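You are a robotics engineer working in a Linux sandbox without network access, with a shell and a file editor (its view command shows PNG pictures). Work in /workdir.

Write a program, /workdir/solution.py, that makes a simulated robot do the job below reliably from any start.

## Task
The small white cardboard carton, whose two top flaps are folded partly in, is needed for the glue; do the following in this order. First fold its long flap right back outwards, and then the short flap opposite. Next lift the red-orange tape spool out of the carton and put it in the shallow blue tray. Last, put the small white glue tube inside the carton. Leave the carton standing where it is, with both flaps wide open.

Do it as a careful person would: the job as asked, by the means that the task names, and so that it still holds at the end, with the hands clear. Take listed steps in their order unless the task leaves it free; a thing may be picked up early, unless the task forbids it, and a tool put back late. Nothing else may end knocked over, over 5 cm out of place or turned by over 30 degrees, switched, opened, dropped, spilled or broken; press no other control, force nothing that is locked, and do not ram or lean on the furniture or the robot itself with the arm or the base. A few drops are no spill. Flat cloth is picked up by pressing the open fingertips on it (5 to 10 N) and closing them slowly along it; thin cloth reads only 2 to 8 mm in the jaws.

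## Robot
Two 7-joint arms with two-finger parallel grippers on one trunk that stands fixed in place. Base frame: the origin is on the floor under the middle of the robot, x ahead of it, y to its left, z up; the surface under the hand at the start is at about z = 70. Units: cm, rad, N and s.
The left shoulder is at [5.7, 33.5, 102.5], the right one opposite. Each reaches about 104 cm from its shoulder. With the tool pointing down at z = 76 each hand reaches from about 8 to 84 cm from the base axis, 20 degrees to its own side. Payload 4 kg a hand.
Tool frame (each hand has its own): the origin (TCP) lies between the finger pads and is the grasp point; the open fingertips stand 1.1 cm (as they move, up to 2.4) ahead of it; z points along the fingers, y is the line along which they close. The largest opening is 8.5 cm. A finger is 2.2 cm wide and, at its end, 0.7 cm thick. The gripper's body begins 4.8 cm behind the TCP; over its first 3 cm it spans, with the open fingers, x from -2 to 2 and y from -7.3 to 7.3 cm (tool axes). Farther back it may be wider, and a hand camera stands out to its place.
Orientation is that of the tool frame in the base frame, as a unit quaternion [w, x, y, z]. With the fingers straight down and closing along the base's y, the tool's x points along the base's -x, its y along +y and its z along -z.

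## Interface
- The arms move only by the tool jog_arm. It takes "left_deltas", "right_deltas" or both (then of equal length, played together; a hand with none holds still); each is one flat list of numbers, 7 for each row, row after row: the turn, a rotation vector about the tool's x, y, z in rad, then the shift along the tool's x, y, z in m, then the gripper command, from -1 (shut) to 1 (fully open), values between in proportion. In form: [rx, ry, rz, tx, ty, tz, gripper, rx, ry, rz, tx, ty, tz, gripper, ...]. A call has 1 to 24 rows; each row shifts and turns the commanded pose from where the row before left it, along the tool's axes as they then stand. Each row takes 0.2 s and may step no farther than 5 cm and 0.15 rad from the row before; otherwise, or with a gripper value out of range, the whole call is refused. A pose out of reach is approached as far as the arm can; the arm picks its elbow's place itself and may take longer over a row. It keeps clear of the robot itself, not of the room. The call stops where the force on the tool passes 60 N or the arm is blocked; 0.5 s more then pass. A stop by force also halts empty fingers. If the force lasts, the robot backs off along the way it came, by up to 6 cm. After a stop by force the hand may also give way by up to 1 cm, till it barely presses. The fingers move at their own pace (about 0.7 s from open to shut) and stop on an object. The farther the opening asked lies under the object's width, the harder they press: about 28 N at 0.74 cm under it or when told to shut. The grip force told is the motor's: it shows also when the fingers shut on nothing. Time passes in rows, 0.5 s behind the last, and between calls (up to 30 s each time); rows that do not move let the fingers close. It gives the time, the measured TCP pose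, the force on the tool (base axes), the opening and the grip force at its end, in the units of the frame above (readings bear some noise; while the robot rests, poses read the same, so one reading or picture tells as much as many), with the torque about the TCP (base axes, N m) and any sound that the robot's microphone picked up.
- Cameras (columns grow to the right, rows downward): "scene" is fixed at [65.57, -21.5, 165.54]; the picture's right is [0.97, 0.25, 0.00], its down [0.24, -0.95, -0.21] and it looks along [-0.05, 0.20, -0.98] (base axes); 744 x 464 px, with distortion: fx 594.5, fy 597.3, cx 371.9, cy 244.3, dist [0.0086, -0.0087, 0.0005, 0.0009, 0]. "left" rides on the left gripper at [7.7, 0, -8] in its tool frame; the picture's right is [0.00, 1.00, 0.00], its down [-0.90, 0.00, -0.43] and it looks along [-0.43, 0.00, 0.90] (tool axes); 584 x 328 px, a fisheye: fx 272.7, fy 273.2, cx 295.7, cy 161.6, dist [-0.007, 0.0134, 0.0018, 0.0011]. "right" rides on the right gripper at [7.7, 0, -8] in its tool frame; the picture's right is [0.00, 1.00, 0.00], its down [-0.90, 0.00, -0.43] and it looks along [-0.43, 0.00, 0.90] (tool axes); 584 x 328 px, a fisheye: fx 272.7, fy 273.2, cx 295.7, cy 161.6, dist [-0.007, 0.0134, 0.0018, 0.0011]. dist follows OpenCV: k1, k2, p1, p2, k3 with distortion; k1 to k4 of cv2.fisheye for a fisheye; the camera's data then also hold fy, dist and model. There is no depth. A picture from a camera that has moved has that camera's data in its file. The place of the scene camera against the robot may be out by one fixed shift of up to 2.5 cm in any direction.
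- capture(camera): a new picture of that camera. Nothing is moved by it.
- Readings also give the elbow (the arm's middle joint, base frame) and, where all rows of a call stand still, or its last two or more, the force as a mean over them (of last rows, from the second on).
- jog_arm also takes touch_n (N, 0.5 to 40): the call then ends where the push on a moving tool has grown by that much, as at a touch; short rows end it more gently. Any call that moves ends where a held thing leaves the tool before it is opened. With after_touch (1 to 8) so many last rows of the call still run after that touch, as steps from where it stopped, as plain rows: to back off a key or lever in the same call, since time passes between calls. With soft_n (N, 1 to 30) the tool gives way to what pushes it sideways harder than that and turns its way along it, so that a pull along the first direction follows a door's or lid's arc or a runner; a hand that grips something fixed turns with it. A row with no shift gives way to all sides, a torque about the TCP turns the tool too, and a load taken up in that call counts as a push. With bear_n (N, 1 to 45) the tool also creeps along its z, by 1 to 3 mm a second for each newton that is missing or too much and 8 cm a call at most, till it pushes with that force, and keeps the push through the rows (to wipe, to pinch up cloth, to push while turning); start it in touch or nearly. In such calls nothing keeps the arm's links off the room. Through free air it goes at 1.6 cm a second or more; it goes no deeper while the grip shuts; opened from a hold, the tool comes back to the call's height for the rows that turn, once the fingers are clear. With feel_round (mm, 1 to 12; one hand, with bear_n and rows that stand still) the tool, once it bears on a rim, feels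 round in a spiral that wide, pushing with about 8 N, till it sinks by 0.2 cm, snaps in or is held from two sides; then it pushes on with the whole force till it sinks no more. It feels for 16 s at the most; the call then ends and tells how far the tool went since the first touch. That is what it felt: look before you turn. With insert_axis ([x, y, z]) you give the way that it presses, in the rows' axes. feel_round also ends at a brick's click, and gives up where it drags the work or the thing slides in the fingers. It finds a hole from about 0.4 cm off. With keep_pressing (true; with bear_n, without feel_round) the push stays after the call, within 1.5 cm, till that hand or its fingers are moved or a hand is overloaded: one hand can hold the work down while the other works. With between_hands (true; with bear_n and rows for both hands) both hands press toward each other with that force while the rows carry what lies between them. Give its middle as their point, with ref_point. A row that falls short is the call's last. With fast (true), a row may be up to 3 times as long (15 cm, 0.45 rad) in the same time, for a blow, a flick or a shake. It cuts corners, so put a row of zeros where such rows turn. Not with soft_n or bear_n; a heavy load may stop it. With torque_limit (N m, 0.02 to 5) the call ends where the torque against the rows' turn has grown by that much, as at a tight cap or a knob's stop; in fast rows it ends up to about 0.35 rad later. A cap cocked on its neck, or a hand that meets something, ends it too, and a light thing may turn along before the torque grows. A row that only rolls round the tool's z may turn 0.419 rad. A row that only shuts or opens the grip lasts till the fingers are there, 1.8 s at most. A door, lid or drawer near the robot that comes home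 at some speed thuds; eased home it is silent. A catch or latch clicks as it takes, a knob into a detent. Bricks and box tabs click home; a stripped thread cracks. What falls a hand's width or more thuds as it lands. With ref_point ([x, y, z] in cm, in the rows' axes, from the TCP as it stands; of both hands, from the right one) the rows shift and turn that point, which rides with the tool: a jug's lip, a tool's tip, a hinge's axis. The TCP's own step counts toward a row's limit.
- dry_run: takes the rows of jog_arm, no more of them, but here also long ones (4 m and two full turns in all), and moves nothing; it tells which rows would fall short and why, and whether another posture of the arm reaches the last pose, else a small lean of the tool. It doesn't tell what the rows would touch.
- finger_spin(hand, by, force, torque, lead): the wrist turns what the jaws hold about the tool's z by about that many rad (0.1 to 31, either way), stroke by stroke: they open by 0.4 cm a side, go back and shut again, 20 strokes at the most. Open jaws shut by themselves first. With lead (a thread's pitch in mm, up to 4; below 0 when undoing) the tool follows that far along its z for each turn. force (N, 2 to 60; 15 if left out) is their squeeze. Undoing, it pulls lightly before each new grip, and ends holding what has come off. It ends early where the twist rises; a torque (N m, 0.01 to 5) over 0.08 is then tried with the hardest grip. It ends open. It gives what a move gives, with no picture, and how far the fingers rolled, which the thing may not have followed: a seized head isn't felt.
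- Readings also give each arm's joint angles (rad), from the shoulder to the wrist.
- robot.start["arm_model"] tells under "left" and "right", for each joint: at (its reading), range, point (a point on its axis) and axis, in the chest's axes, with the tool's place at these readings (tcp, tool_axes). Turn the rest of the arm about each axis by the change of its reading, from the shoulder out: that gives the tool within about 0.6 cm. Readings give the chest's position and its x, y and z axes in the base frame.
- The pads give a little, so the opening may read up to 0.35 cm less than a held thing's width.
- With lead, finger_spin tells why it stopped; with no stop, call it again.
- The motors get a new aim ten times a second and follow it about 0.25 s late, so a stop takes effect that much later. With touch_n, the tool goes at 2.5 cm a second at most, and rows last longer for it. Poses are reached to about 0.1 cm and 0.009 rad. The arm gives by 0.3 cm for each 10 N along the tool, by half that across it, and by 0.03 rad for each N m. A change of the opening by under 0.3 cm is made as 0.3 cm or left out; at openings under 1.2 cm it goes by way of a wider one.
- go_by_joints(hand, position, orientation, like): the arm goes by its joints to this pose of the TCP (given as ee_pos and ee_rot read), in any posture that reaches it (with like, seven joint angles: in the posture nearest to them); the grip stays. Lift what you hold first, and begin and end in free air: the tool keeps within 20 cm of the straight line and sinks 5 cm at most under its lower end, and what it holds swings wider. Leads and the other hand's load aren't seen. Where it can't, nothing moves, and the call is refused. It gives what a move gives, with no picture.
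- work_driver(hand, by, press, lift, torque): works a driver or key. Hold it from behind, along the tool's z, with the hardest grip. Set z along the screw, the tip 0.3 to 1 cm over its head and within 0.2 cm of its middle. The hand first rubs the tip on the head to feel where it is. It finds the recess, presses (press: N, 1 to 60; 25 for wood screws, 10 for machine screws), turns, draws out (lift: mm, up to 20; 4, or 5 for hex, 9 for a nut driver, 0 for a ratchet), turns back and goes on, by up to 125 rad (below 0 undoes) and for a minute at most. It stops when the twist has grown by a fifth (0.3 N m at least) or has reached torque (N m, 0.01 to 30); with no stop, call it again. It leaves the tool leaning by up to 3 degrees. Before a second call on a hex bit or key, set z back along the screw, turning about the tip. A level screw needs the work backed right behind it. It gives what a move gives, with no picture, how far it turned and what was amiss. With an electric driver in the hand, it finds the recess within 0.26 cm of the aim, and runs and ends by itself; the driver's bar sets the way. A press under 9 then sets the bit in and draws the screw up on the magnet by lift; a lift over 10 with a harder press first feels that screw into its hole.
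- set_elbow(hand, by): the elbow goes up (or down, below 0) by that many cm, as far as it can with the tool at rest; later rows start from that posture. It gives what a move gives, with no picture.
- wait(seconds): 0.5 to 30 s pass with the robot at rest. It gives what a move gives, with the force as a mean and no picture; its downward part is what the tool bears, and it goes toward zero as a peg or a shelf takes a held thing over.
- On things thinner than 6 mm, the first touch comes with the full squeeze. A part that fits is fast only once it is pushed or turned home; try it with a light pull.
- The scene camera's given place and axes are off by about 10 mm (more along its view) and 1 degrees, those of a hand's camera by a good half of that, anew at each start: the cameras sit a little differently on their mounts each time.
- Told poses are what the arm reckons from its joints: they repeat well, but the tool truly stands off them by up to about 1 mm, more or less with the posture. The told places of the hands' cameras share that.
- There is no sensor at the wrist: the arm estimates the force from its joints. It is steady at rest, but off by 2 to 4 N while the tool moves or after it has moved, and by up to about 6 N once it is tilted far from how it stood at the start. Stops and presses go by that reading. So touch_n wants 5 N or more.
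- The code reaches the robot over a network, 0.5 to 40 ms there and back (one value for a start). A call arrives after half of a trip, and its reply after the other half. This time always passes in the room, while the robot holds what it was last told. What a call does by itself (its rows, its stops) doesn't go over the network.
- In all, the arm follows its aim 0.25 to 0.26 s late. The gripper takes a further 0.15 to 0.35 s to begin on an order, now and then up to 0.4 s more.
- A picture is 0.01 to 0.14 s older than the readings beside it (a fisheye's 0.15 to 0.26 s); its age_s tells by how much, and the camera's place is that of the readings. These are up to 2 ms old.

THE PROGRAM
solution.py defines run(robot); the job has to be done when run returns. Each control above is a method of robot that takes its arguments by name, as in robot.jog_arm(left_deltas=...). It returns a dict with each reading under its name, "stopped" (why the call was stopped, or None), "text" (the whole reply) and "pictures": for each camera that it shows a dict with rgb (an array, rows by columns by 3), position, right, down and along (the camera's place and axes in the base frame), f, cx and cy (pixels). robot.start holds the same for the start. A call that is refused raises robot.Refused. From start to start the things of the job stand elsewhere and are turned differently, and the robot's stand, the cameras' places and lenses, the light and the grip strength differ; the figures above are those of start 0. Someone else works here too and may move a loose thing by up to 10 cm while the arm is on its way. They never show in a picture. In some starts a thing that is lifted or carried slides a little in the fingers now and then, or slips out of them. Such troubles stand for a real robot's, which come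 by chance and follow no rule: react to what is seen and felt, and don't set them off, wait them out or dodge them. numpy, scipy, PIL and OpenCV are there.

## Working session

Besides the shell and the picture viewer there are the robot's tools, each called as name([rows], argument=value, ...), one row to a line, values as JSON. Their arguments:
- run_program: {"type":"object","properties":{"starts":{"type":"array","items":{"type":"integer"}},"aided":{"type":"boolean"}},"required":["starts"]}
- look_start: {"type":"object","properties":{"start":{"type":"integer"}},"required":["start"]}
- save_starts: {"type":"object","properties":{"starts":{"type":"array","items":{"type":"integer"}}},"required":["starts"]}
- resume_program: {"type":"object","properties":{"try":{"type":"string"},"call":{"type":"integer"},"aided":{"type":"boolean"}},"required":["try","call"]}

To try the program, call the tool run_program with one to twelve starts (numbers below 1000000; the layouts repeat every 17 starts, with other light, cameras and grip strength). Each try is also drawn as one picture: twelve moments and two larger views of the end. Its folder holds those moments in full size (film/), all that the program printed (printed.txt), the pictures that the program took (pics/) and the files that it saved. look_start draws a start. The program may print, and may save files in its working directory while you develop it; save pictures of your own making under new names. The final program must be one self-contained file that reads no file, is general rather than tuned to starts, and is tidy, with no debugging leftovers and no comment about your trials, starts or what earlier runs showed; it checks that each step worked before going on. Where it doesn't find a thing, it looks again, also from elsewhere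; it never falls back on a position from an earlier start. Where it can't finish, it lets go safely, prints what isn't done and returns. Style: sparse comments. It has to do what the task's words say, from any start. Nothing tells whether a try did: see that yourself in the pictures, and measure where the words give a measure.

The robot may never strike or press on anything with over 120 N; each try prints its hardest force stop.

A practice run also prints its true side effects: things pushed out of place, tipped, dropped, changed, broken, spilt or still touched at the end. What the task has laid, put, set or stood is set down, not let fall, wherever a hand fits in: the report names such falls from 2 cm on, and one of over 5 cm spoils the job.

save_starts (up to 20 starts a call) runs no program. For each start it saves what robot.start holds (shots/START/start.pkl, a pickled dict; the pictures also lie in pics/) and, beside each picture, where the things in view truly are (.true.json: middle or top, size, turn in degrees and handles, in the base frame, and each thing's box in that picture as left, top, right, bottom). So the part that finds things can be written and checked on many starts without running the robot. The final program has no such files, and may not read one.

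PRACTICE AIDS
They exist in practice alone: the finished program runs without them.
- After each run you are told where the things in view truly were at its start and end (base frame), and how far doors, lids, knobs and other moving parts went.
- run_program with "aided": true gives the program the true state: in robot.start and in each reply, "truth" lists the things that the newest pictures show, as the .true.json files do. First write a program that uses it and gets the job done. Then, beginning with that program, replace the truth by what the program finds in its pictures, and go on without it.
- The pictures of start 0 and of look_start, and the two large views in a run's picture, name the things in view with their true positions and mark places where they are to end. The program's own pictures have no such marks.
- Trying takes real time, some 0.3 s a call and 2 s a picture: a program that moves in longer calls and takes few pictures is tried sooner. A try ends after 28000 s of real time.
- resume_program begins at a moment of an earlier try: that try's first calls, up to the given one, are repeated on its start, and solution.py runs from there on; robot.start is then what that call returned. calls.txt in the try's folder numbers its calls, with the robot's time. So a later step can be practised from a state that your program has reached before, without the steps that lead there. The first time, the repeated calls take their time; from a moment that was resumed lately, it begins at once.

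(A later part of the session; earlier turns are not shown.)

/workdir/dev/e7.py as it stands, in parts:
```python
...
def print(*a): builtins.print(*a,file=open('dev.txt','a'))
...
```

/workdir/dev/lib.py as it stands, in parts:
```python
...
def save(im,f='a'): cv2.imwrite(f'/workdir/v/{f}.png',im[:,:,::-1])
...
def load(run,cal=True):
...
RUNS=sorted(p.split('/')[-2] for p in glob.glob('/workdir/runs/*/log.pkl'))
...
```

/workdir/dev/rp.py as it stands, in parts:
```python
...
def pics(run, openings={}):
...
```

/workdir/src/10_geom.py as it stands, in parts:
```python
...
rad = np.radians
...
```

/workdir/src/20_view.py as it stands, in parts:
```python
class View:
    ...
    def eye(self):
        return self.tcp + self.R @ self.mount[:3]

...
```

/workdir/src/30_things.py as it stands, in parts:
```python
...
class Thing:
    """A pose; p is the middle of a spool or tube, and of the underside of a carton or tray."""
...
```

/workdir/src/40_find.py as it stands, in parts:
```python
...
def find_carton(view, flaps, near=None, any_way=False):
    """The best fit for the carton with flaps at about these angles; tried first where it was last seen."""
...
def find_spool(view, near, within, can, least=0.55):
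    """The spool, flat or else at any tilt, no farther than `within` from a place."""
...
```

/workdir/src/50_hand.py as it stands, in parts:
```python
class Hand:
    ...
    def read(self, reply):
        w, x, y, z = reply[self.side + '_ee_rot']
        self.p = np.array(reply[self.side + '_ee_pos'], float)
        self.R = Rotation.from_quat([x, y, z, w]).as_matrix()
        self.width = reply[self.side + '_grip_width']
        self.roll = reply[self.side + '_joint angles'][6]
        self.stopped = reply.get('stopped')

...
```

```bash
cd /workdir; cat dev/mont.py; echo ----; cat dev/wrap.py; echo ----; cat dev/rp.py; echo ----; cat dev/lib.py; ls runs/051_start260118/pics/*.png | xargs -n1 basename | tr '\n' ' '; echo; ls runs/051_start260124/pics/*.png | xargs -n1 basename | tr '\n' ' '; ls src
```

```text
import sys
from PIL import Image, ImageDraw
out=sys.argv[1]; cols=int(sys.argv[2]); sc=float(sys.argv[3]); fs=sys.argv[4:]
ims=[Image.open(f).convert('RGB') for f in fs]
ims=[i.resize((int(i.width*sc),int(i.height*sc)),Image.LANCZOS) for i in ims]
w=max(i.width for i in ims);h=max(i.height for i in ims)
W=Image.new('RGB',(w*cols,h*((len(ims)+cols-1)//cols)))
for k,i in enumerate(ims):
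    ImageDraw.Draw(i).text((4,4),'/'.join(fs[k].split('/')[-3:]),fill=(255,255,0))
    W.paste(i,(w*(k%cols),h*(k//cols)))
W.save(out)
----


import builtins, pickle, inspect, traceback, time as _time
LOG = []
def dev(*a): builtins.print(*a, file=open('dev.txt', 'a'))
def _where():
    return '/'.join([f.function for f in inspect.stack(0)[2:] if f.function in vars(Job) or f.function in ('look_closely', 'poke')][::-1][-3:])
class Spy:
    def __init__(s, robot): s.r = robot; s.start = robot.start; s.Refused = robot.Refused; s.last = robot.start; s.n = 0
    def __getattr__(s, k):
        f = getattr(s.r, k)
        def g(**kw):
            r = f(**kw); s.n += 1
            if k == 'capture':
                side = kw['camera']
                LOG.append(dict(side=side, pic=r['pictures'][side], reply={a: b for a, b in s.last.items() if a not in ('pictures', 'truth')}, truth=r.get('truth'), tag=_where()))
                dev('LOOK', len(LOG) - 1, 'call', s.n, s.last['clock'], side, _where(), np.array(s.last[side + '_ee_pos']))
            else:
                s.last = r
                if r.get('stopped'): dev('   STOP call', s.n, _where(), r['stopped'][:90], np.array(r['left_ee_pos']), np.array(r['right_ee_pos']))
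            return r
        return g
def _show(t):
    if isinstance(t, list): return ' | '.join(_show(x) for x in sorted(t, key=lambda x: -x.match)[:2])
    if not isinstance(t, Thing): return str(t)
    return '%s yaw %.0f tilt %.0f m %.2f' % (t.p, np.degrees(t.yaw), np.degrees(np.arccos(min(1, abs(t.R[2, 2])))), t.match) + (' flaps %s' % np.degrees(t.flaps).round() if t.flaps.any() else '')
def _trace(name):
    f = globals()[name]
    def g(*a, **k):
        r = f(*a, **k); dev('    ', name, _show(r)); return r
    globals()[name] = g
for _n in ('find_carton', 'find_tray', 'find_spool', 'find_tubes', 'tube_inside'): _trace(_n)
_grip = Hand.grip
def _g(h, o):
    _grip(h, o); dev('     grip', o, '->', h.width, h.p, 'lean %.0f' % np.degrees(np.arcsin(min(1, lean_sine(h.R)))))
Hand.grip = _g
_run = run
def run(robot):
    np.set_printoptions(precision=2, suppress=True)
    robot = Spy(robot)
    try: _run(robot)
    except Exception: dev(traceback.format_exc()); raise
    finally:
        dev('END', robot.last['clock'], 'calls', robot.n, 'looks', len(LOG))
        pickle.dump(LOG, open('log.pkl', 'wb'))
----
exec(open('/workdir/dev/lib.py').read())
from PIL import Image
def pics(run, openings={}):
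    out=[]; fv={'left':[],'right':[]}; mount={}
    for f in sorted(glob.glob(f'/workdir/runs/{run}/pics/*.json')):
        n=os.path.basename(f)[:-5]
        if n.startswith('000') or 'scene' in n: continue
        s=n.split('_')[1]
        pic=json.load(open(f)); pic['rgb']=np.array(Image.open(f[:-5]+'.png').convert('RGB'))
        A=np.array([pic[k] for k in('right','down','along')]).T
        t=np.arctan2(.4326,.9016)
        M=np.array([[0,1,0],[-np.cos(t),0,-np.sin(t)],[-np.sin(t),0,np.cos(t)]]).T
        R=Rotation.from_matrix(A@M.T).as_matrix(); tcp=np.array(pic['position'])-R@np.array([7.7,0,-8])
        pic['position']=np.array(pic['position'])
        v=View(pic,tcp,R,openings.get(n,8.5)); v.rgb=pic['rgb']; v.n=n; v.side=s
        if n not in openings and len(fv[s])<2:
            fv[s].append(v); mount[s]=calibrate(fv[s])
        v.mount=mount[s]; out.append(v)
    return {v.n:v for v in out}
----
import glob,pickle,json,os
_src=''.join(open(f).read() for f in sorted(glob.glob('/workdir/src/*.py')))
exec(compile(_src,'sol','exec'))
np.set_printoptions(precision=3,suppress=True,linewidth=200)
def qm(q): return Rotation.from_quat([*q[1:],q[0]]).as_matrix()
def startview(s,h):
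    st=pickle.load(open(f'/workdir/shots/{s}/start.pkl','rb'))
    v=View(st['pictures'][h],np.array(st[h+'_ee_pos']),qm(st[h+'_ee_rot']),st[h+'_grip_width']); v.rgb=st['pictures'][h]['rgb']
    return v
def big(v,S=3,g=0.7): return np.ascontiguousarray(cv2.resize((255*(v.rgb/255.)**g).astype(np.uint8),None,fx=S,fy=S,interpolation=cv2.INTER_CUBIC))
def dots(im,uv,col,S=3,r=1):
    for p in np.reshape(uv,(-1,2)):
        if np.all(np.abs(p)<5000): cv2.circle(im,tuple(int(x) for x in np.round((p+.5)*S-.5)),r,col,-1)
def save(im,f='a'): cv2.imwrite(f'/workdir/v/{f}.png',im[:,:,::-1])
def tru(e,name):
    t=e['truth']
    if isinstance(t,dict): t=t.get('things',t)
    for x in t or []:
        if x['name']==name: return x
def load(run,cal=True):
    log=pickle.load(open(f'/workdir/runs/{run}/log.pkl','rb')); out=[]
    cf=f'/workdir/runs/{run}/mounts.pkl'
    cache=pickle.load(open(cf,'rb')) if os.path.exists(cf) and cal!='redo' else None
    fv={'left':[],'right':[]}; mount={}; told={}; ms=[]
    for k,e in enumerate(log):
        s=e['side']; r=e['reply']
        v=View(e['pic'],np.array(r[s+'_ee_pos']),qm(r[s+'_ee_rot']),min(8.5,r[s+'_grip_width']))
        v.rgb=e['pic']['rgb']; v.e=e; v.tag=e['tag']; v.side=s; v.run=run; v.k=k; v.told=v.mount
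        if cache: v.mount=cache[k]
        elif cal:
            told.setdefault(s,v.mount)
            if v.opening>8.35 and len(fv[s])<5:
                fv[s].append(v); mount[s]=calibrate(fv[s])
            v.mount=mount[s]
        ms.append(v.mount); out.append(v)
    if cal and not cache: pickle.dump(ms,open(cf,'wb'))
    return out
RUNS=sorted(p.split('/')[-2] for p in glob.glob('/workdir/runs/*/log.pkl'))

def tcarton(v):
    b,l,f=(tru(v.e,n) for n in('white card box','white box lid','white box flap'))
    if b is None: return None
    return Thing(at_height(b['centre'],0),turn(rad(b['yaw'])*UP),rad([l['now'] if l else 2.,-f['now'] if f else (125. if v.tag in('survey','shut','shut_end','half') else 2.)]),b['centre'][2]-72.1)
def overlay(v,items,S=2):
    im=big(v,S)
    for thing,outline in items:
        if thing is None: continue
        for k,(image,uv,n,seen) in enumerate(seen_edges(v,thing,outline)):
            dots(im,uv[seen>0],[(255,0,0),(0,255,0)][k],S); dots(im,(uv+2*n)[seen>0],(0,0,255),S,0)
    return im
000_left.png 000_right.png 000_scene.png 005_left.png 010_right.png 015_left.png 020_left.png 027_left.png 031_left.png 038_left.png 042_left.png 060_left.png 066_left.png 077_left.png 085_left.png 090_left.png 094_left.png 108_left.png 120_left.png 
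000_left.png 000_right.png 000_scene.png 005_left.png 010_right.png 015_right.png 020_right.png 030_right.png 034_right.png 041_right.png 045_right.png 065_right.png 073_right.png 078_right.png 086_left.png 099_left.png 104_left.png 112_left.png 125_left.png 129_left.png 134_left.png 147_left.png 158_left.png 165_right.png 170_right.png 175_right.png 180_right.png 185_right.png 190_right.png 195_right.png 200_right.png 205_right.png 210_right.png 10_geom.py
20_view.py
30_things.py
40_find.py
50_hand.py
55_plans.py
60_job.py
```

```bash
cd /workdir; P=runs/051_start260124/pics; python3 dev/mont.py v/a.png 4 0.8 $P/{073_right,078_right,086_left,099_left,104_left,112_left,125_left,129_left,134_left,147_left,158_left,165_right}.png; P=runs/051_start260118/pics; python3 dev/mont.py v/b.png 3 1.0 $P/{042_left,060_left,066_left,077_left,085_left,090_left}.png; sed -n 34,80p runs/051_start260118/calls.txt | tr '\n' '|'; echo;  sed -n 55,135p runs/051_start260124/calls.txt | tr '\n' '|'
```

```text
34 55.5 s capture|35 58.6 s jog_arm|36 59.7 s jog_arm|37 60.5 s jog_arm|38 61.2 s jog_arm|39 63.3 s jog_arm|40 64.4 s jog_arm|41 66.6 s jog_arm|42 68.3 s jog_arm|43 69.8 s jog_arm|44 71.6 s jog_arm|45 72.3 s jog_arm|46 73.2 s jog_arm|47 74.7 s jog_arm|48 75.7 s wait|49 75.8 s capture|50 77.2 s jog_arm|51 79.8 s jog_arm|52 80.7 s jog_arm|53 81.8 s wait|54 81.8 s capture|55 83.6 s jog_arm|56 84.9 s jog_arm|57 88.4 s jog_arm|58 90.1 s jog_arm|59 91.3 s jog_arm|60 95.2 s jog_arm|61 96.2 s wait|62 96.3 s capture|63 97.6 s jog_arm|64 100.0 s jog_arm|65 101.1 s jog_arm|66 102.3 s jog_arm|67 104.0 s jog_arm|68 105.0 s wait|69 105.0 s capture|70 111.4 s jog_arm|71 115.3 s jog_arm|72 116.3 s wait|73 116.3 s capture|74 121.1 s jog_arm|75 122.1 s wait|76 122.1 s capture|77 124.8 s jog_arm|78 126.1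 s jog_arm|79 126.9 s jog_arm|80 127.7 s jog_arm|
55 86.0 s jog_arm|56 87.3 s jog_arm|57 88.5 s jog_arm|58 89.5 s wait|59 89.6 s capture|60 98.0 s jog_arm|61 100.3 s jog_arm|62 101.3 s wait|63 101.4 s capture|64 105.9 s jog_arm|65 109.3 s jog_arm|66 113.1 s jog_arm|67 114.0 s jog_arm|68 115.1 s wait|69 115.1 s capture|70 119.0 s jog_arm|71 120.3 s jog_arm|72 121.0 s jog_arm|73 124.0 s jog_arm|74 124.7 s jog_arm|75 125.8 s jog_arm|76 127.0 s jog_arm|77 128.5 s jog_arm|78 129.9 s jog_arm|79 131.0 s wait|80 131.0 s capture|81 135.9 s jog_arm|82 138.4 s jog_arm|83 139.5 s wait|84 139.5 s capture|85 143.5 s jog_arm|86 148.9 s jog_arm|87 151.2 s jog_arm|88 152.2 s jog_arm|89 153.2 s wait|90 153.2 s capture|91 157.1 s jog_arm|92 158.4 s jog_arm|93 161.3 s jog_arm|94 162.1 s jog_arm|95 163.2 s jog_arm|96 164.3 s jog_arm|97 165.7 s jog_arm|98 166.4 s jog_arm|99 167.3 s jog_arm|100 168.8 s jog_arm|101 169.8 s wait|102 169.8 s capture|103 171.7 s jog_arm|104 172.7 s wait|105 172.7 s capture|106 179.6 s jog_arm|107 180.5 s jog_arm|108 181.6 s wait|109 181.6 s capture|110 184.2 s jog_arm|111 185.5 s jog_arm|112 186.3 s jog_arm|113 189.2 s jog_arm|114 189.9 s jog_arm|115 191.3 s jog_arm|116 192.4 s jog_arm|117 194.5 s jog_arm|118 196.0 s jog_arm|119 197.5 s jog_arm|120 198.5 s wait|121 198.6 s capture|122 199.4 s jog_arm|123 203.5 s jog_arm|124 204.8 s jog_arm|125 206.0 s jog_arm|126 207.6 s jog_arm|127 209.4 s jog_arm|128 210.8 s jog_arm|129 211.9 s wait|130 211.9 s capture|131 213.5 s jog_arm|132 217.1 s jog_arm|133 220.9 s jog_arm|134 221.8 s jog_arm|135 222.9 s wait|
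```

View /workdir/v/a.png

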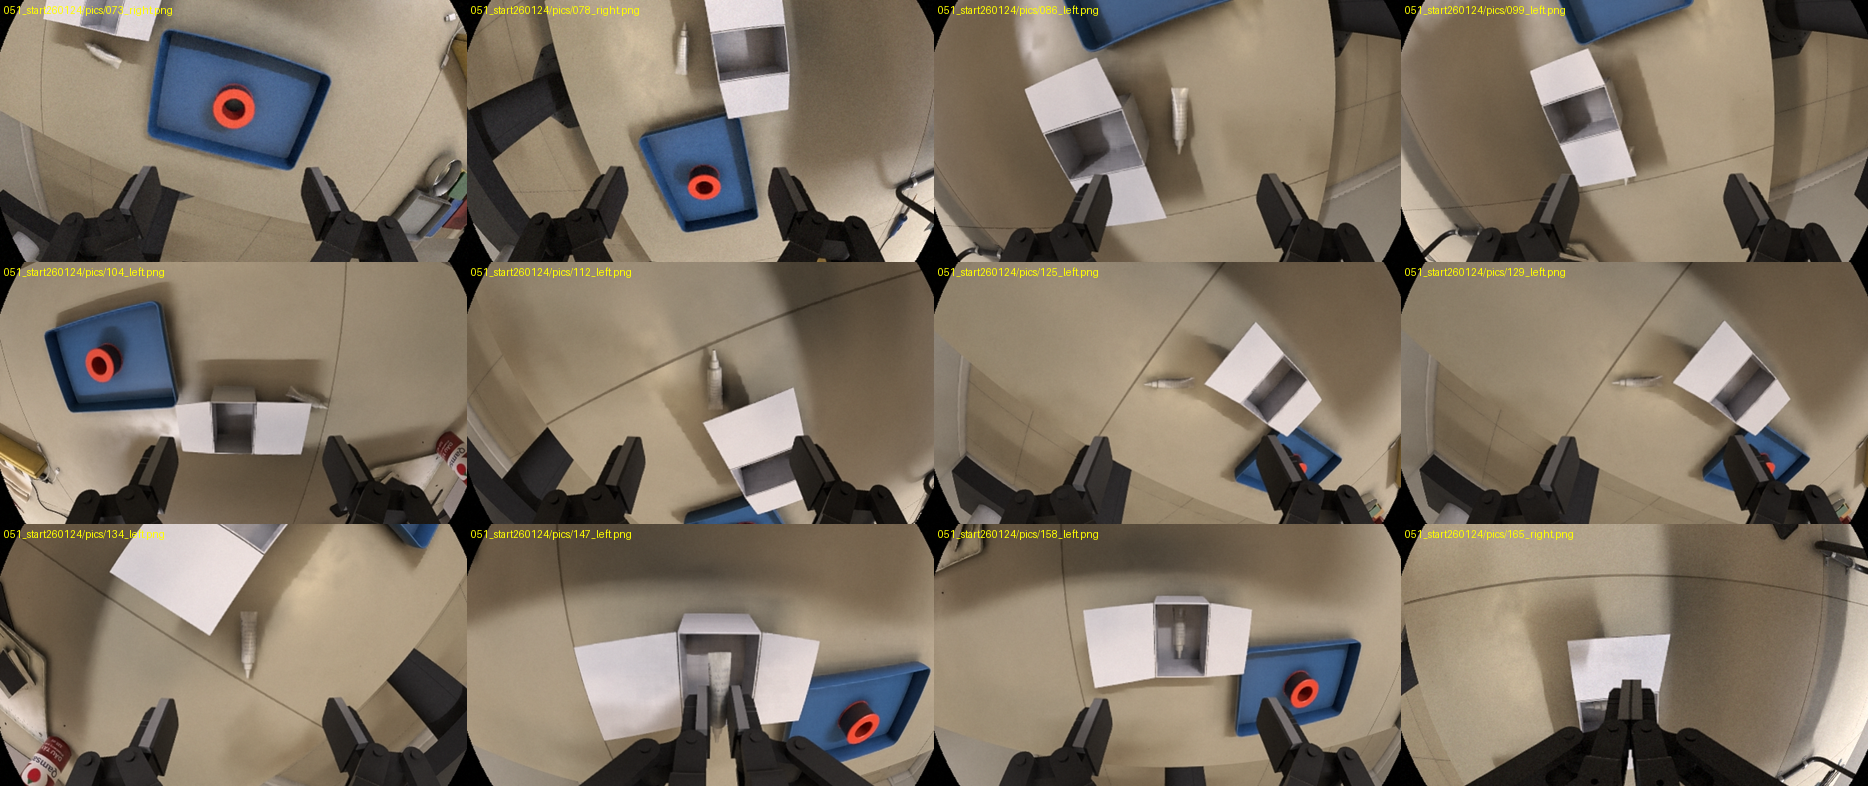

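View /workdir/v/b.png

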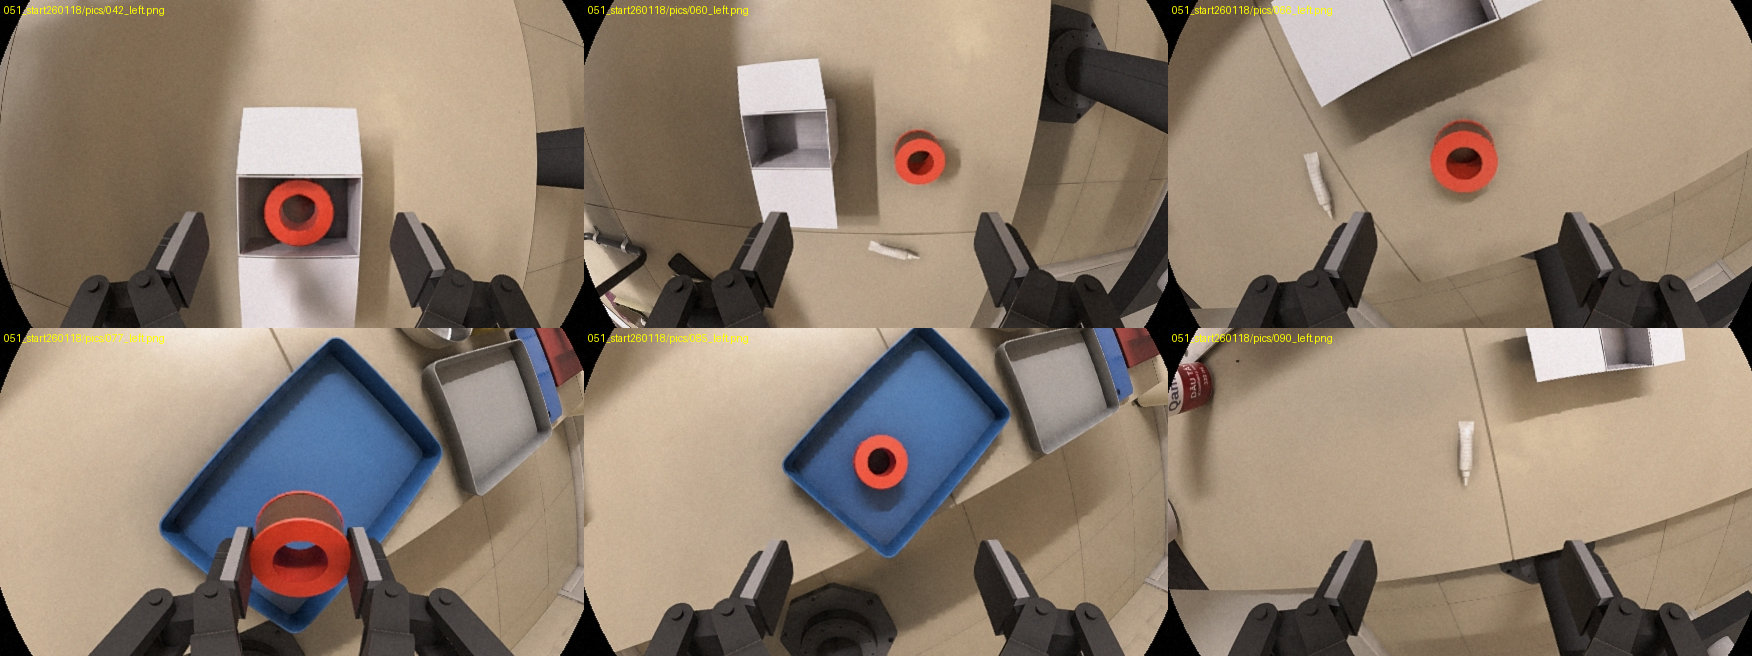

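```bash
cd /workdir; cat > dev/e8.py <<'E'
exec(open('/workdir/dev/rp.py').read())
V=pics('051_start260124',{n:0. for n in ['165_right','175_right','185_right','195_right','205_right']}|{'147_left':1.2,'065_right':4.3})
c=Thing(np.array([73.1,4.9,70.]),np.eye(3),rad([20.,3.]))
for n in ['099_left','104_left','112_left','125_left','158_left','165_right','170_right','175_right','180_right']:
    s=find_carton(V[n],rad([4.,4.]) if n<'150' else c.flaps,c)
    print(n,V[n].tcp,s.p,np.degrees(s.flaps).round(),round(s.match,2))
E
python3 dev/e8.py; sed -n 131,152p runs/051_start260124/calls.txt | tr '\n' '|'; echo; echo; cat dev/drop.py; echo ------; cat dev/rim.py; echo -----; cat dev/at.py
```

```text
099_left [66.132  6.164 86.837] [73.145  4.733 70.   ] [0. 2.] 0.94
104_left [66.113  6.278 86.825] [73.01   4.894 70.   ] [0. 1.] 0.95
112_left [70.929 14.637 80.522] [73.268  5.021 70.   ] [4. 2.] 0.85
125_left [68.261 15.193 86.942] [73.309  5.007 70.   ] [21.  2.] 0.95
158_left [72.702  5.164 84.897] [73.287  4.915 70.   ] [19.  1.] 1.0
165_right [72.661 10.109 81.609] [73.187  5.012 70.   ] [21.  3.] 0.39
170_right [71.417  3.985 87.902] [73.274  5.072 70.   ] [20.  5.] 0.93
175_right [72.679 10.216 81.481] [73.198  5.03  70.   ] [21.  3.] 0.4
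180_right [71.384  4.06  87.871] [73.275  5.077 70.   ] [20.  4.] 0.97
131 213.5 s jog_arm|132 217.1 s jog_arm|133 220.9 s jog_arm|134 221.8 s jog_arm|135 222.9 s wait|136 222.9 s capture|137 225.7 s jog_arm|138 227.0 s jog_arm|139 230.5 s jog_arm|140 231.6 s wait|141 231.6 s capture|142 235.7 s jog_arm|143 236.7 s jog_arm|144 237.7 s wait|145 237.7 s capture|146 240.5 s jog_arm|147 241.8 s jog_arm|148 245.1 s jog_arm|149 246.2 s wait|150 246.2 s capture|151 250.4 s jog_arm|152 251.3 s jog_arm|



_st = dict(rng=None, n={}, load=None, rows=0, k=None, job=None)
_init = Job.__init__
def _i(s, robot):
    _init(s, robot); _st.update(job=s, rng=np.random.default_rng(int(list(robot.start['pictures'].values())[0]['rgb'].sum()) + SEED), n={}, load=None)
    if robot.start['clock'] > 50: s.flaps = np.array([0.05, 0.05])
SEED = 0
DYN = False
Job.__init__ = _i
_jog = Hand.jog
def _j(h, rows, **o):
    if h.load is None or o or not h.holding: return _jog(h, rows, **o)
    kind = "spool" if h.opening > 1.5 else 'tube'
    if _st['load'] is not h.load:
        _st.update(load=h.load, rows=0); _st['n'][kind] = _st['n'].get(kind, 0) + 1
        plan = DROPS[kind][_st['n'][kind] - 1:]
        _st['k'] = _st['rng'].uniform(*plan[0]) if plan else None
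    if _st['k'] is None: return _jog(h, rows, **o)
    p, R = h.p.copy(), h.R
    for i, r in enumerate(rows):
        p = p + R @ np.array(r[3:6]) * 100; R = R @ turn(r[:3]); _st['rows'] += np.linalg.norm(r[3:6]) * 100
        job = _st['job']
        if kind == 'tube': over = (_st['k'] - apart(p, job.carton.p)) if _st['rows'] > 6 else -1
        elif _st['k'] > 4: over = _st['rows'] - _st['k']
        else: over = _st['k'] - max(abs(job.tray.local(p + 2 * R[:, 2])[:2]) - (TRAY_L / 2, TRAY_W / 2)) if _st['rows'] > 6 else -1
        if over > 0 and kind == 'tube' and DYN:
            g = lambda o: 2 * o / WIDE - 1
            d = [float(v) for j, r in enumerate(rows) for v in (*r, g(h.opening if j < i else h.width + 0.6))]
            h.read(h.robot.jog_arm(**{h.side + '_deltas': d})); h.stopped = 'x'; dev('  DROP dyn', _st['k'], i, len(rows)); _st['k'] = None
            return
        if over > 0:
            f = float(np.clip(1 - over / max(np.linalg.norm(r[3:6]) * 100, 1e-6), 0, 1))
            _jog(h, list(rows[:i]) + [np.array(r) * f])
            was = h.opening; h.opening = h.width + 0.7
            _jog(h, [[0] * 6]); h.opening = was; h.stopped = 'x'; _st['k'] = None
            dev('  DROP', kind, h.p, _st['job'].carton.local(h.p)); return
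    _jog(h, rows, **o)
Hand.jog = _j
_survey = Job.survey
def _s(s):
    _survey(s); s.can = s.can[apart(s.can, s.tray.p) > 16]
Job.survey = _s
------


def _tilt(job):
    for e in LOG[::-1][:1]:
        t = e['truth']; t = t.get('things', t) if isinstance(t, dict) else t
        s = [x for x in t or [] if 'spool' in x['name']]
        if s: return s[0]['tilt'], np.array(s[0]['centre'])
    return np.nan, np.full(3, np.nan)
def _exp(job):
    global resting_spool
    hand = job.hand_for(job.tray.p); out = open('rim.txt', 'a')
    for kind, d, h in CASES:
        spool = job.locate_spool(hand, Thing(job.tray.p, np.eye(3))); before = _tilt(job)[0]
        for _ in range(3):
            hand, held = job.stray_spool(spool)
            if held is not None: break
            spool = job.locate_spool(hand, spool)
        if held is None: continue
        grasp = (held.p - hand.p) @ hand.R
        if kind == 'tray':
            ref = job.tray
            side = job.tray.across * np.sign(job.tray.across @ (job.carton.p - job.tray.p))
            goal, R = at_height(job.tray.p + side * (TRAY_W / 2 + d), h + 1.3) - hand.R @ grasp, hand.R
        else:
            ref = job.carton; R = tool(hand.facing(ref.p, ref.across))
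            goal = at_height(ref.p + ref.axis * np.sign(ref.local(hand.shoulder)[0]) * (BOX_L / 2 + d), h + 1.3) - R @ grasp
        ok = job.carry(hand, [(at_height(hand.p, goal[2] - TABLE), hand.R), (goal, R)])
        hand.grip(WIDE); hand.rise(13)
        spool = job.locate_spool(hand, Thing(goal, np.eye(3))); fell = _tilt(job); n = len(LOG)
        rs = resting_spool
        def once(*a):
            global resting_spool
            resting_spool = rs; return spool
        resting_spool = once
        if job.in_tray(spool.p) and spool.tilt < LEANING: resting_spool = rs
        else: job.move_spool()
        print(kind, 'h', h, 'd', d, 'held' if ok else 'SLIP', 'turned', abs(fell[0] - before), ref.local(fell[1])[:2].round(1), 'end', abs(_tilt(job)[0] - before), 'looks', n, len(LOG), file=out, flush=True)
    raise Failed('harness end')
Job.stow_tube = _exp
CASES = [('carton', d, 5.5) for d in (1.9, 1.4, -1., -1.5, .9, -.5)] + [('tray', d, 3.6) for d in (-1.2, -.6, .6, 1.2)]
-----
exec(open('/workdir/dev/lib.py').read())
import sys
# at.py run x y k...
C=load(sys.argv[1]); p=np.array([float(sys.argv[2]),float(sys.argv[3]),70.5]); tiles=[]
for k in sys.argv[4:]:
    v=C[int(k)]; u=v.project(p); im=np.pad(big(v,2),((300,300),(300,300),(0,0)))
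    x,y=(2*u+300).astype(int); c=im[y-170:y+170,x-170:x+170].copy(); cv2.putText(c,k,(5,18),0,.6,(255,255,0),2); tiles.append(c)
while len(tiles)%3: tiles.append(0*tiles[0])
save(np.vstack([np.hstack(tiles[i:i+3]) for i in range(0,len(tiles),3)]))
```

```bash
cd /workdir; for f in runs/*/rim.txt; do echo $f; cat $f; done; cat > dev/e9.py <<'E'
exec(open('/workdir/dev/rp.py').read())
for run,n,c in (('051_start260118','060_left',(78,5)),('050_start260104','082_right',(73,0))):
    V=pics(run,{'077_left':4.3,'108_left':1.2,'099_left':4.3,'128_left':1.2}); v=V[n]
    s=find_spool(v,v.tcp,20,np.zeros((0,3)))
    print(run,'look tcp',v.tcp,'spool',s.p, s.p[:2]-c)
E
python3 dev/e9.py; ls runs | grep -E '4005|91004'
```

```text
runs/039_start15/rim.txt
h 5.4 d -2.0 held turned 90 [1.9, 0.6] end 180
h 3.0 d -2.0 held turned 35 [-0.1, 4.1] end 0
h 5.4 d -1.5 held turned 180 [0.9, -0.7] end 180
h 3.0 d -1.5 held turned 38 [0.1, 4.4] end 0
runs/039_start6/rim.txt
h 5.4 d -2.0 held turned 90 [1.2, 2.8] end 180
h 3.0 d -2.0 held turned 0 [0.7, 3.7] end 0
h 5.4 d -1.5 held turned 180 [-3.8, -0.5] end 180
h 3.0 d -1.5 held turned 0 [-0.8, 2.8] end 0
h 5.4 d -1.0 held turned 90 [-0.6, 2.2] end 180
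h 3.0 d -1.0 held turned 90 [-0.3, 2.3] end 180
h 5.4 d -0.5 held turned 90 [-0.5, 2.8] end 180
h 3.0 d -0.5 held turned 90 [0.2, 3.8] end 180
h 5.4 d 0.4 held turned None None end 180
h 3.0 d 0.4 held turned 90 [0.7, 9.2] end 0
h 5.4 d 0.9 held turned 90 [0.7, 16.5] end 180
h 3.0 d 0.9 held turned 90 [-0.5, 10.1] end 180
h 5.4 d 1.4 held turned 180 [-1.1, 13.4] end 180
h 3.0 d 1.4 held turned 45 [-0.2, 8.2] end 0
h 5.4 d 1.9 held turned 90 [-5.0, 10.0] end 0
h 3.0 d 1.9 held turned 43 [-0.4, 8.8] end 0
runs/040_start15/rim.txt
tray h 3.6 d -2.0 held turned 34 [0.1 4. ] end 0 looks 13 16
tray h 3.6 d -1.5 held turned 90 [-0.1  3.5] end 0 looks 19 23
tray h 3.6 d -1.0 held turned 90 [-0.7  2.2] end 0 looks 26 32
tray h 3.6 d -0.5 held turned 90 [-0.5  2.7] end 0 looks 35 40
tray h 3.6 d 0.4 held turned 90 [ 1. 10.] end 0 looks 43 47
tray h 3.6 d 0.9 held turned 90 [2.2 9.9] end 180 looks 50 57
tray h 3.6 d 1.4 held turned 180 [-1.2 14. ] end 180 looks 60 65
tray h 3.6 d 1.9 held turned 51 [-1.9  8.3] end 0 looks 68 71
carton h 5.5 d 1.9 held turned 90 [-11.7  -0.5] end 0 looks 74 78
carton h 5.5 d 1.4 held turned 90 [-15.1   0.9] end 180 looks 81 86
carton h 5.5 d 0.9 held turned 0 [-17.3   5.6] end 0 looks 89 95
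carton h 5.5 d 0.4 held turned 180 [-10.4   2.1] end 180 looks 98 101
carton h 5.5 d -0.5 held turned 90 [-1.6  0. ] end nan looks 104 111
carton h 5.5 d -1.0 held turned nan [ 0.5 -0.1] end nan looks 114 120
carton h 5.5 d -1.5 held turned 90 [ 0. -0.] end 180 looks 123 127
runs/040_start8/rim.txt
tray h 3.6 d -2.0 held turned 0 [-0.5 -3.7] end 0 looks 13 13
tray h 3.6 d -1.5 held turned 90 [-0.3 -2. ] end 0 looks 16 20
tray h 3.6 d -1.0 held turned 90 [-0.2 -3.4] end 0 looks 23 29
tray h 3.6 d -0.5 held turned 90 [-0.5 -2. ] end 0 looks 32 36
tray h 3.6 d 0.4 held turned 90 [ 7.5 -8.8] end 0 looks 39 43
tray h 3.6 d 0.9 held turned 90 [  0.8 -10.2] end 0 looks 46 50
tray h 3.6 d 1.4 held turned 90 [ -0.7 -10.2] end 0 looks 53 57
tray h 3.6 d 1.9 held turned 45 [ 2.4 -8.1] end 0 looks 60 63
carton h 5.5 d 1.9 held turned 0 [-17.1   4.7] end 0 looks 66 74
runs/041_start11/rim.txt
carton h 5.5 d 1.9 held turned nan [nan nan] end 180 looks 13 16
runs/041_start8/rim.txt
carton h 5.5 d 1.9 held turned 0 [-20.2   1.8] end 0 looks 13 18
carton h 5.5 d 1.4 held turned 90 [-16.5  -3.7] end 180 looks 21 29
carton h 5.5 d -1.0 held turned 180 [1.3 0.1] end 180 looks 32 38
carton h 5.5 d -1.5 held turned 180 [1.1 0.2] end 180 looks 41 47
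carton h 5.5 d 0.9 held turned 90 [-21.4   0.3] end 180 looks 50 55
carton h 5.5 d -0.5 held turned 90 [-2.2 -0.2] end 90 looks 58 73
tray h 3.6 d -1.2 held turned 0 [-1.5 -8.6] end 90 looks 76 80
tray h 3.6 d -0.6 held turned 39 [ 0.  -4.8] end 0 looks 83 86
tray h 3.6 d 0.6 held turned 16 [ 0.2 -7.3] end 0 looks 89 95
tray h 3.6 d 1.2 held turned 90 [  0.6 -10.4] end 0 looks 100 104
051_start260118 look tcp [69.919  4.974 85.895] spool [66.643  7.38  71.38 ] [-11.357   2.38 ]
050_start260104 look tcp [65.063  0.007 86.096] spool [60.991  3.536 71.372] [-12.009   3.536]
038_start4005
049_start91004
```

```bash
cd /workdir; python3 - <<'E'
from PIL import Image, ImageDraw
import numpy as np
items=[('051_start260118','042_left',(298,212)),('051_start260118','066_left',(296,158)),('051_start260118','077_left',(300,215)),
('050_start260109','098_right',(300,232)),('051_start260113',None,None),('051_start260117',None,None)]
import glob
tiles=[]
for run,n,c in items:
    if n is None:
        best=None
        for f in sorted(glob.glob(f'runs/{run}/pics/*.png')):
            a=np.array(Image.open(f).convert('RGB')).astype(float)
            m=(a[...,0]>1.8*a[...,1])&(a[...,0]>120)
            if best is None or m.sum()>best[0]: best=(m.sum(),f,np.argwhere(m).mean(0)[::-1])
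        f,c=best[1],best[2]
    else: f=f'runs/{run}/pics/{n}.png'
    im=Image.open(f).convert('RGB').crop((int(c[0]-70),int(c[1]-75),int(c[0]+70),int(c[1]+65))).resize((560,560),Image.LANCZOS)
    im=Image.fromarray((255*(np.array(im)/255.)**0.7).astype(np.uint8))
    ImageDraw.Draw(im).text((4,4),f,fill=(255,255,0)); tiles.append(im)
W=Image.new('RGB',(1680,1120))
for k,t in enumerate(tiles): W.paste(t,(560*(k%3),560*(k//3)))
W.save('v/a.png')
E
```

```text
(no output)
```

View /workdir/v/a.png

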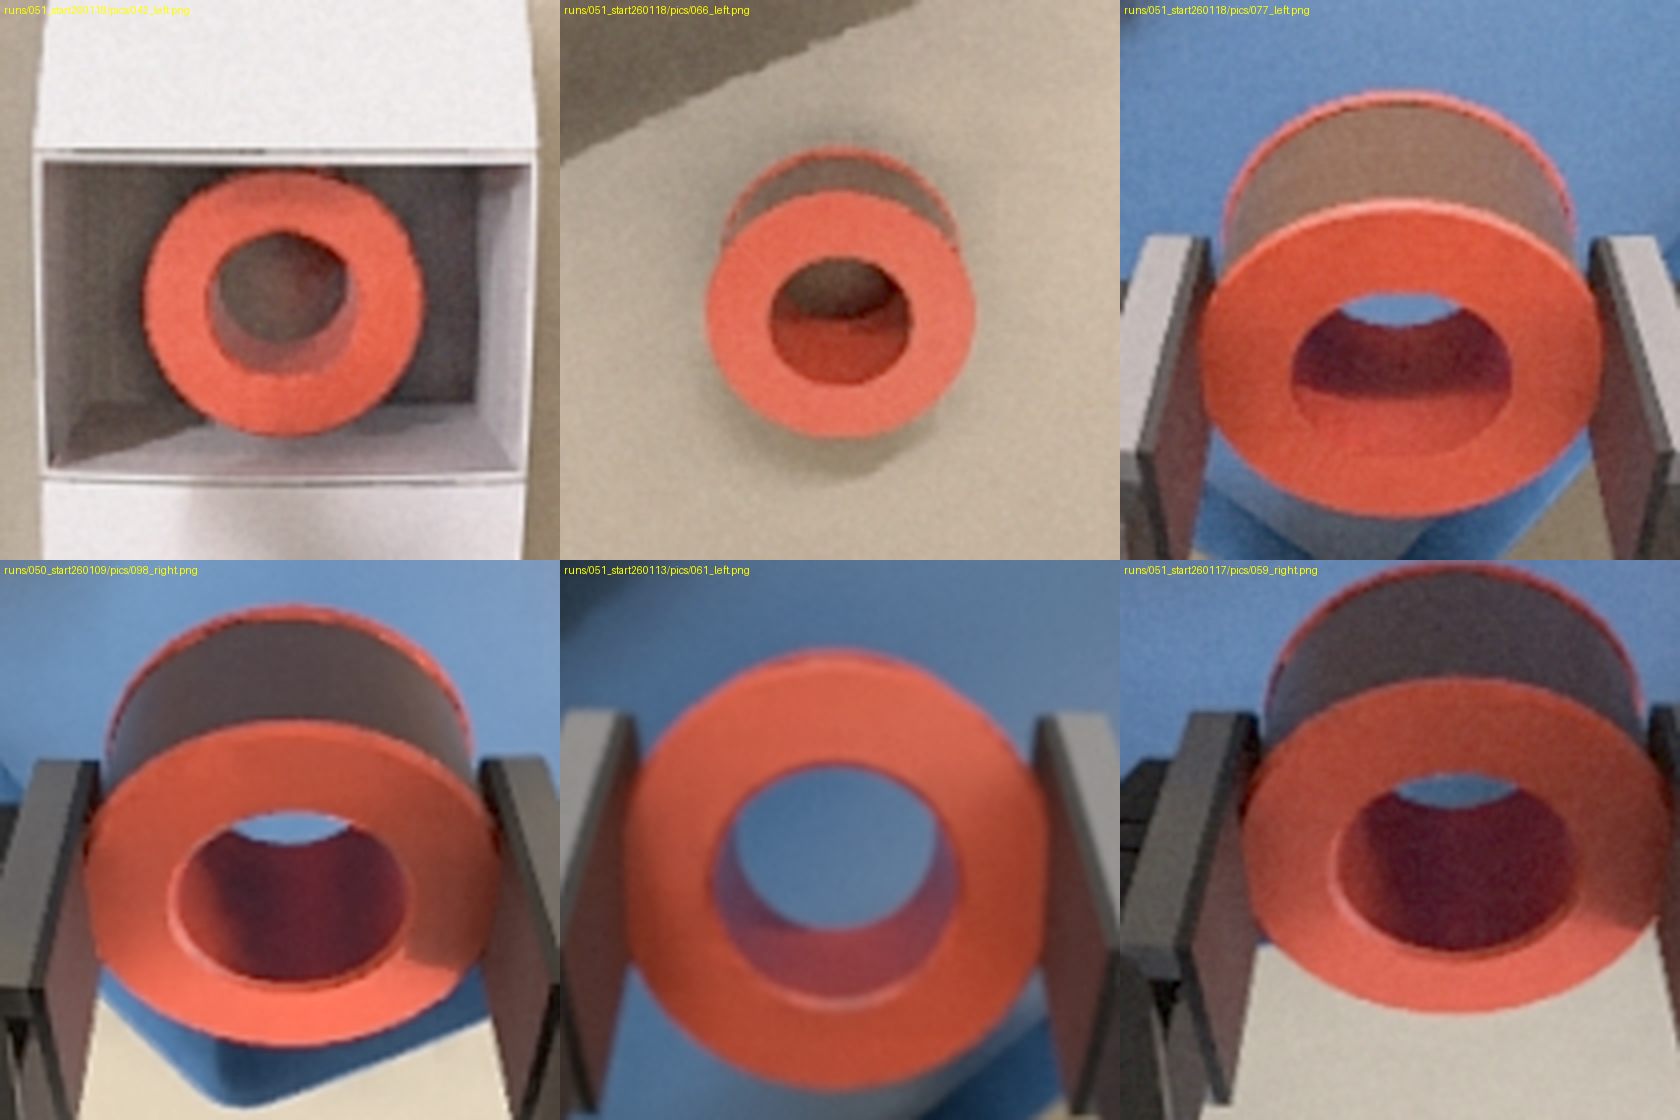

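```bash
cd /workdir; cat > dev/e10.py <<'E'
exec(open('/workdir/dev/lib.py').read())
rows=[]
for run in RUNS:
    try: log=pickle.load(open(f'/workdir/runs/{run}/log.pkl','rb'))
    except Exception as e: continue
    for k,e in enumerate(log):
        t=e.get('truth')
        if not t: continue
        t=t.get('things',t) if isinstance(t,dict) else t
        s=[x for x in t if 'spool' in x['name']]
        if not s or 'tilt' not in s[0]: continue
        d=np.linalg.norm(np.array(s[0]['centre'])-e['pic']['position'])
        rows.append((run,k,s[0]['tilt'],d,e['reply'][e['side']+'_grip_width'],s[0]['centre'],e['tag']))
pickle.dump(rows,open('/workdir/dev/spoolrows.pkl','wb'))
import collections
c=collections.Counter((r[0],'up' if r[2]<15 else 'flip' if r[2]>165 else 'other','held' if 4<r[4]<4.6 else 'free') for r in rows)
for k in sorted(c):
    if k[1]=='flip': print(k,c[k])
print(collections.Counter(k[1:] for k in c.elements()))
print(s)
E
python3 dev/e10.py
```

```text
('016_start34', 'flip', 'free') 6
('016_start34', 'flip', 'held') 1
('016_start35', 'flip', 'free') 18
('016_start35', 'flip', 'held') 2
('016_start42', 'flip', 'free') 12
('016_start42', 'flip', 'held') 1
('017_start37', 'flip', 'free') 2
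('017_start40', 'flip', 'free') 59
('017_start47', 'flip', 'free') 16
('018_start37', 'flip', 'free') 2
('019_start40', 'flip', 'free') 12
('019_start40', 'flip', 'held') 1
('025_start38', 'flip', 'free') 5
('033_start5', 'flip', 'free') 13
('039_start15', 'flip', 'free') 8
('039_start15', 'flip', 'held') 1
('039_start6', 'flip', 'free') 21
('039_start6', 'flip', 'held') 1
('040_start15', 'flip', 'free') 22
('040_start15', 'flip', 'held') 2
('041_start11', 'flip', 'free') 3
('041_start11', 'flip', 'held') 1
('041_start8', 'flip', 'free') 10
('041_start8', 'flip', 'held') 2
('042_start8', 'flip', 'free') 11
('042_start8', 'flip', 'held') 2
Counter({('up', 'free'): 899, ('other', 'free'): 375, ('flip', 'free'): 220, ('up', 'held'): 82, ('flip', 'held'): 14, ('other', 'held'): 9})
[{'name': 'orange tape spool', 'centre': [62.1, -19.7, 71.5], 'size': [4.5, 4.3, 2.6], 'yaw': 90.0, 'tilt': 0, 'foot_top_z': [70.2, 72.8]}]
```

```bash
cd /workdir; cat > dev/e11.py <<'E'
exec(open('/workdir/dev/lib.py').read())
rows=pickle.load(open('/workdir/dev/spoolrows.pkl','rb'))
flip=[r for r in rows if r[2]>165 and 4<r[4]<4.6]
runs=[r[0] for r in flip]
up=[r for r in rows if r[2]<15 and 4<r[4]<4.6]
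up=[r for r in up if r[0] in runs][:7]+[r for r in up if r[0] not in runs][::8][:7]
tiles=[];cache={}
for r in flip[:14]+up[:14]:
    if r[0] not in cache: cache={r[0]:pickle.load(open(f'/workdir/runs/{r[0]}/log.pkl','rb'))}
    a=cache[r[0]][r[1]]['pic']['rgb'].astype(float)
    m=(a[...,0]>1.7*a[...,1])&(a[...,0]>90); m[:, :200]=0; m[:,400:]=0; m[:120]=0
    m=ndimage.binary_opening(m,iterations=2)
    y,x=np.argwhere(m).mean(0).astype(int) if m.any() else (230,296)
    t=np.pad(a,((60,60),(60,60),(0,0)))[y+60-45:y+60+45,x+60-45:x+60+45]
    t=cv2.resize((255*(t/255)**.7).astype(np.uint8),None,fx=3,fy=3,interpolation=cv2.INTER_CUBIC)
    cv2.putText(t,f'{r[0]} {r[1]} {r[2]}',(3,14),0,.45,(255,255,0),1); tiles.append(t)
while len(tiles)%7: tiles.append(0*tiles[0])
save(np.vstack([np.hstack(tiles[i:i+7]) for i in range(0,len(tiles),7)]))
E
python3 dev/e11.py
```

```text
(no output)
```

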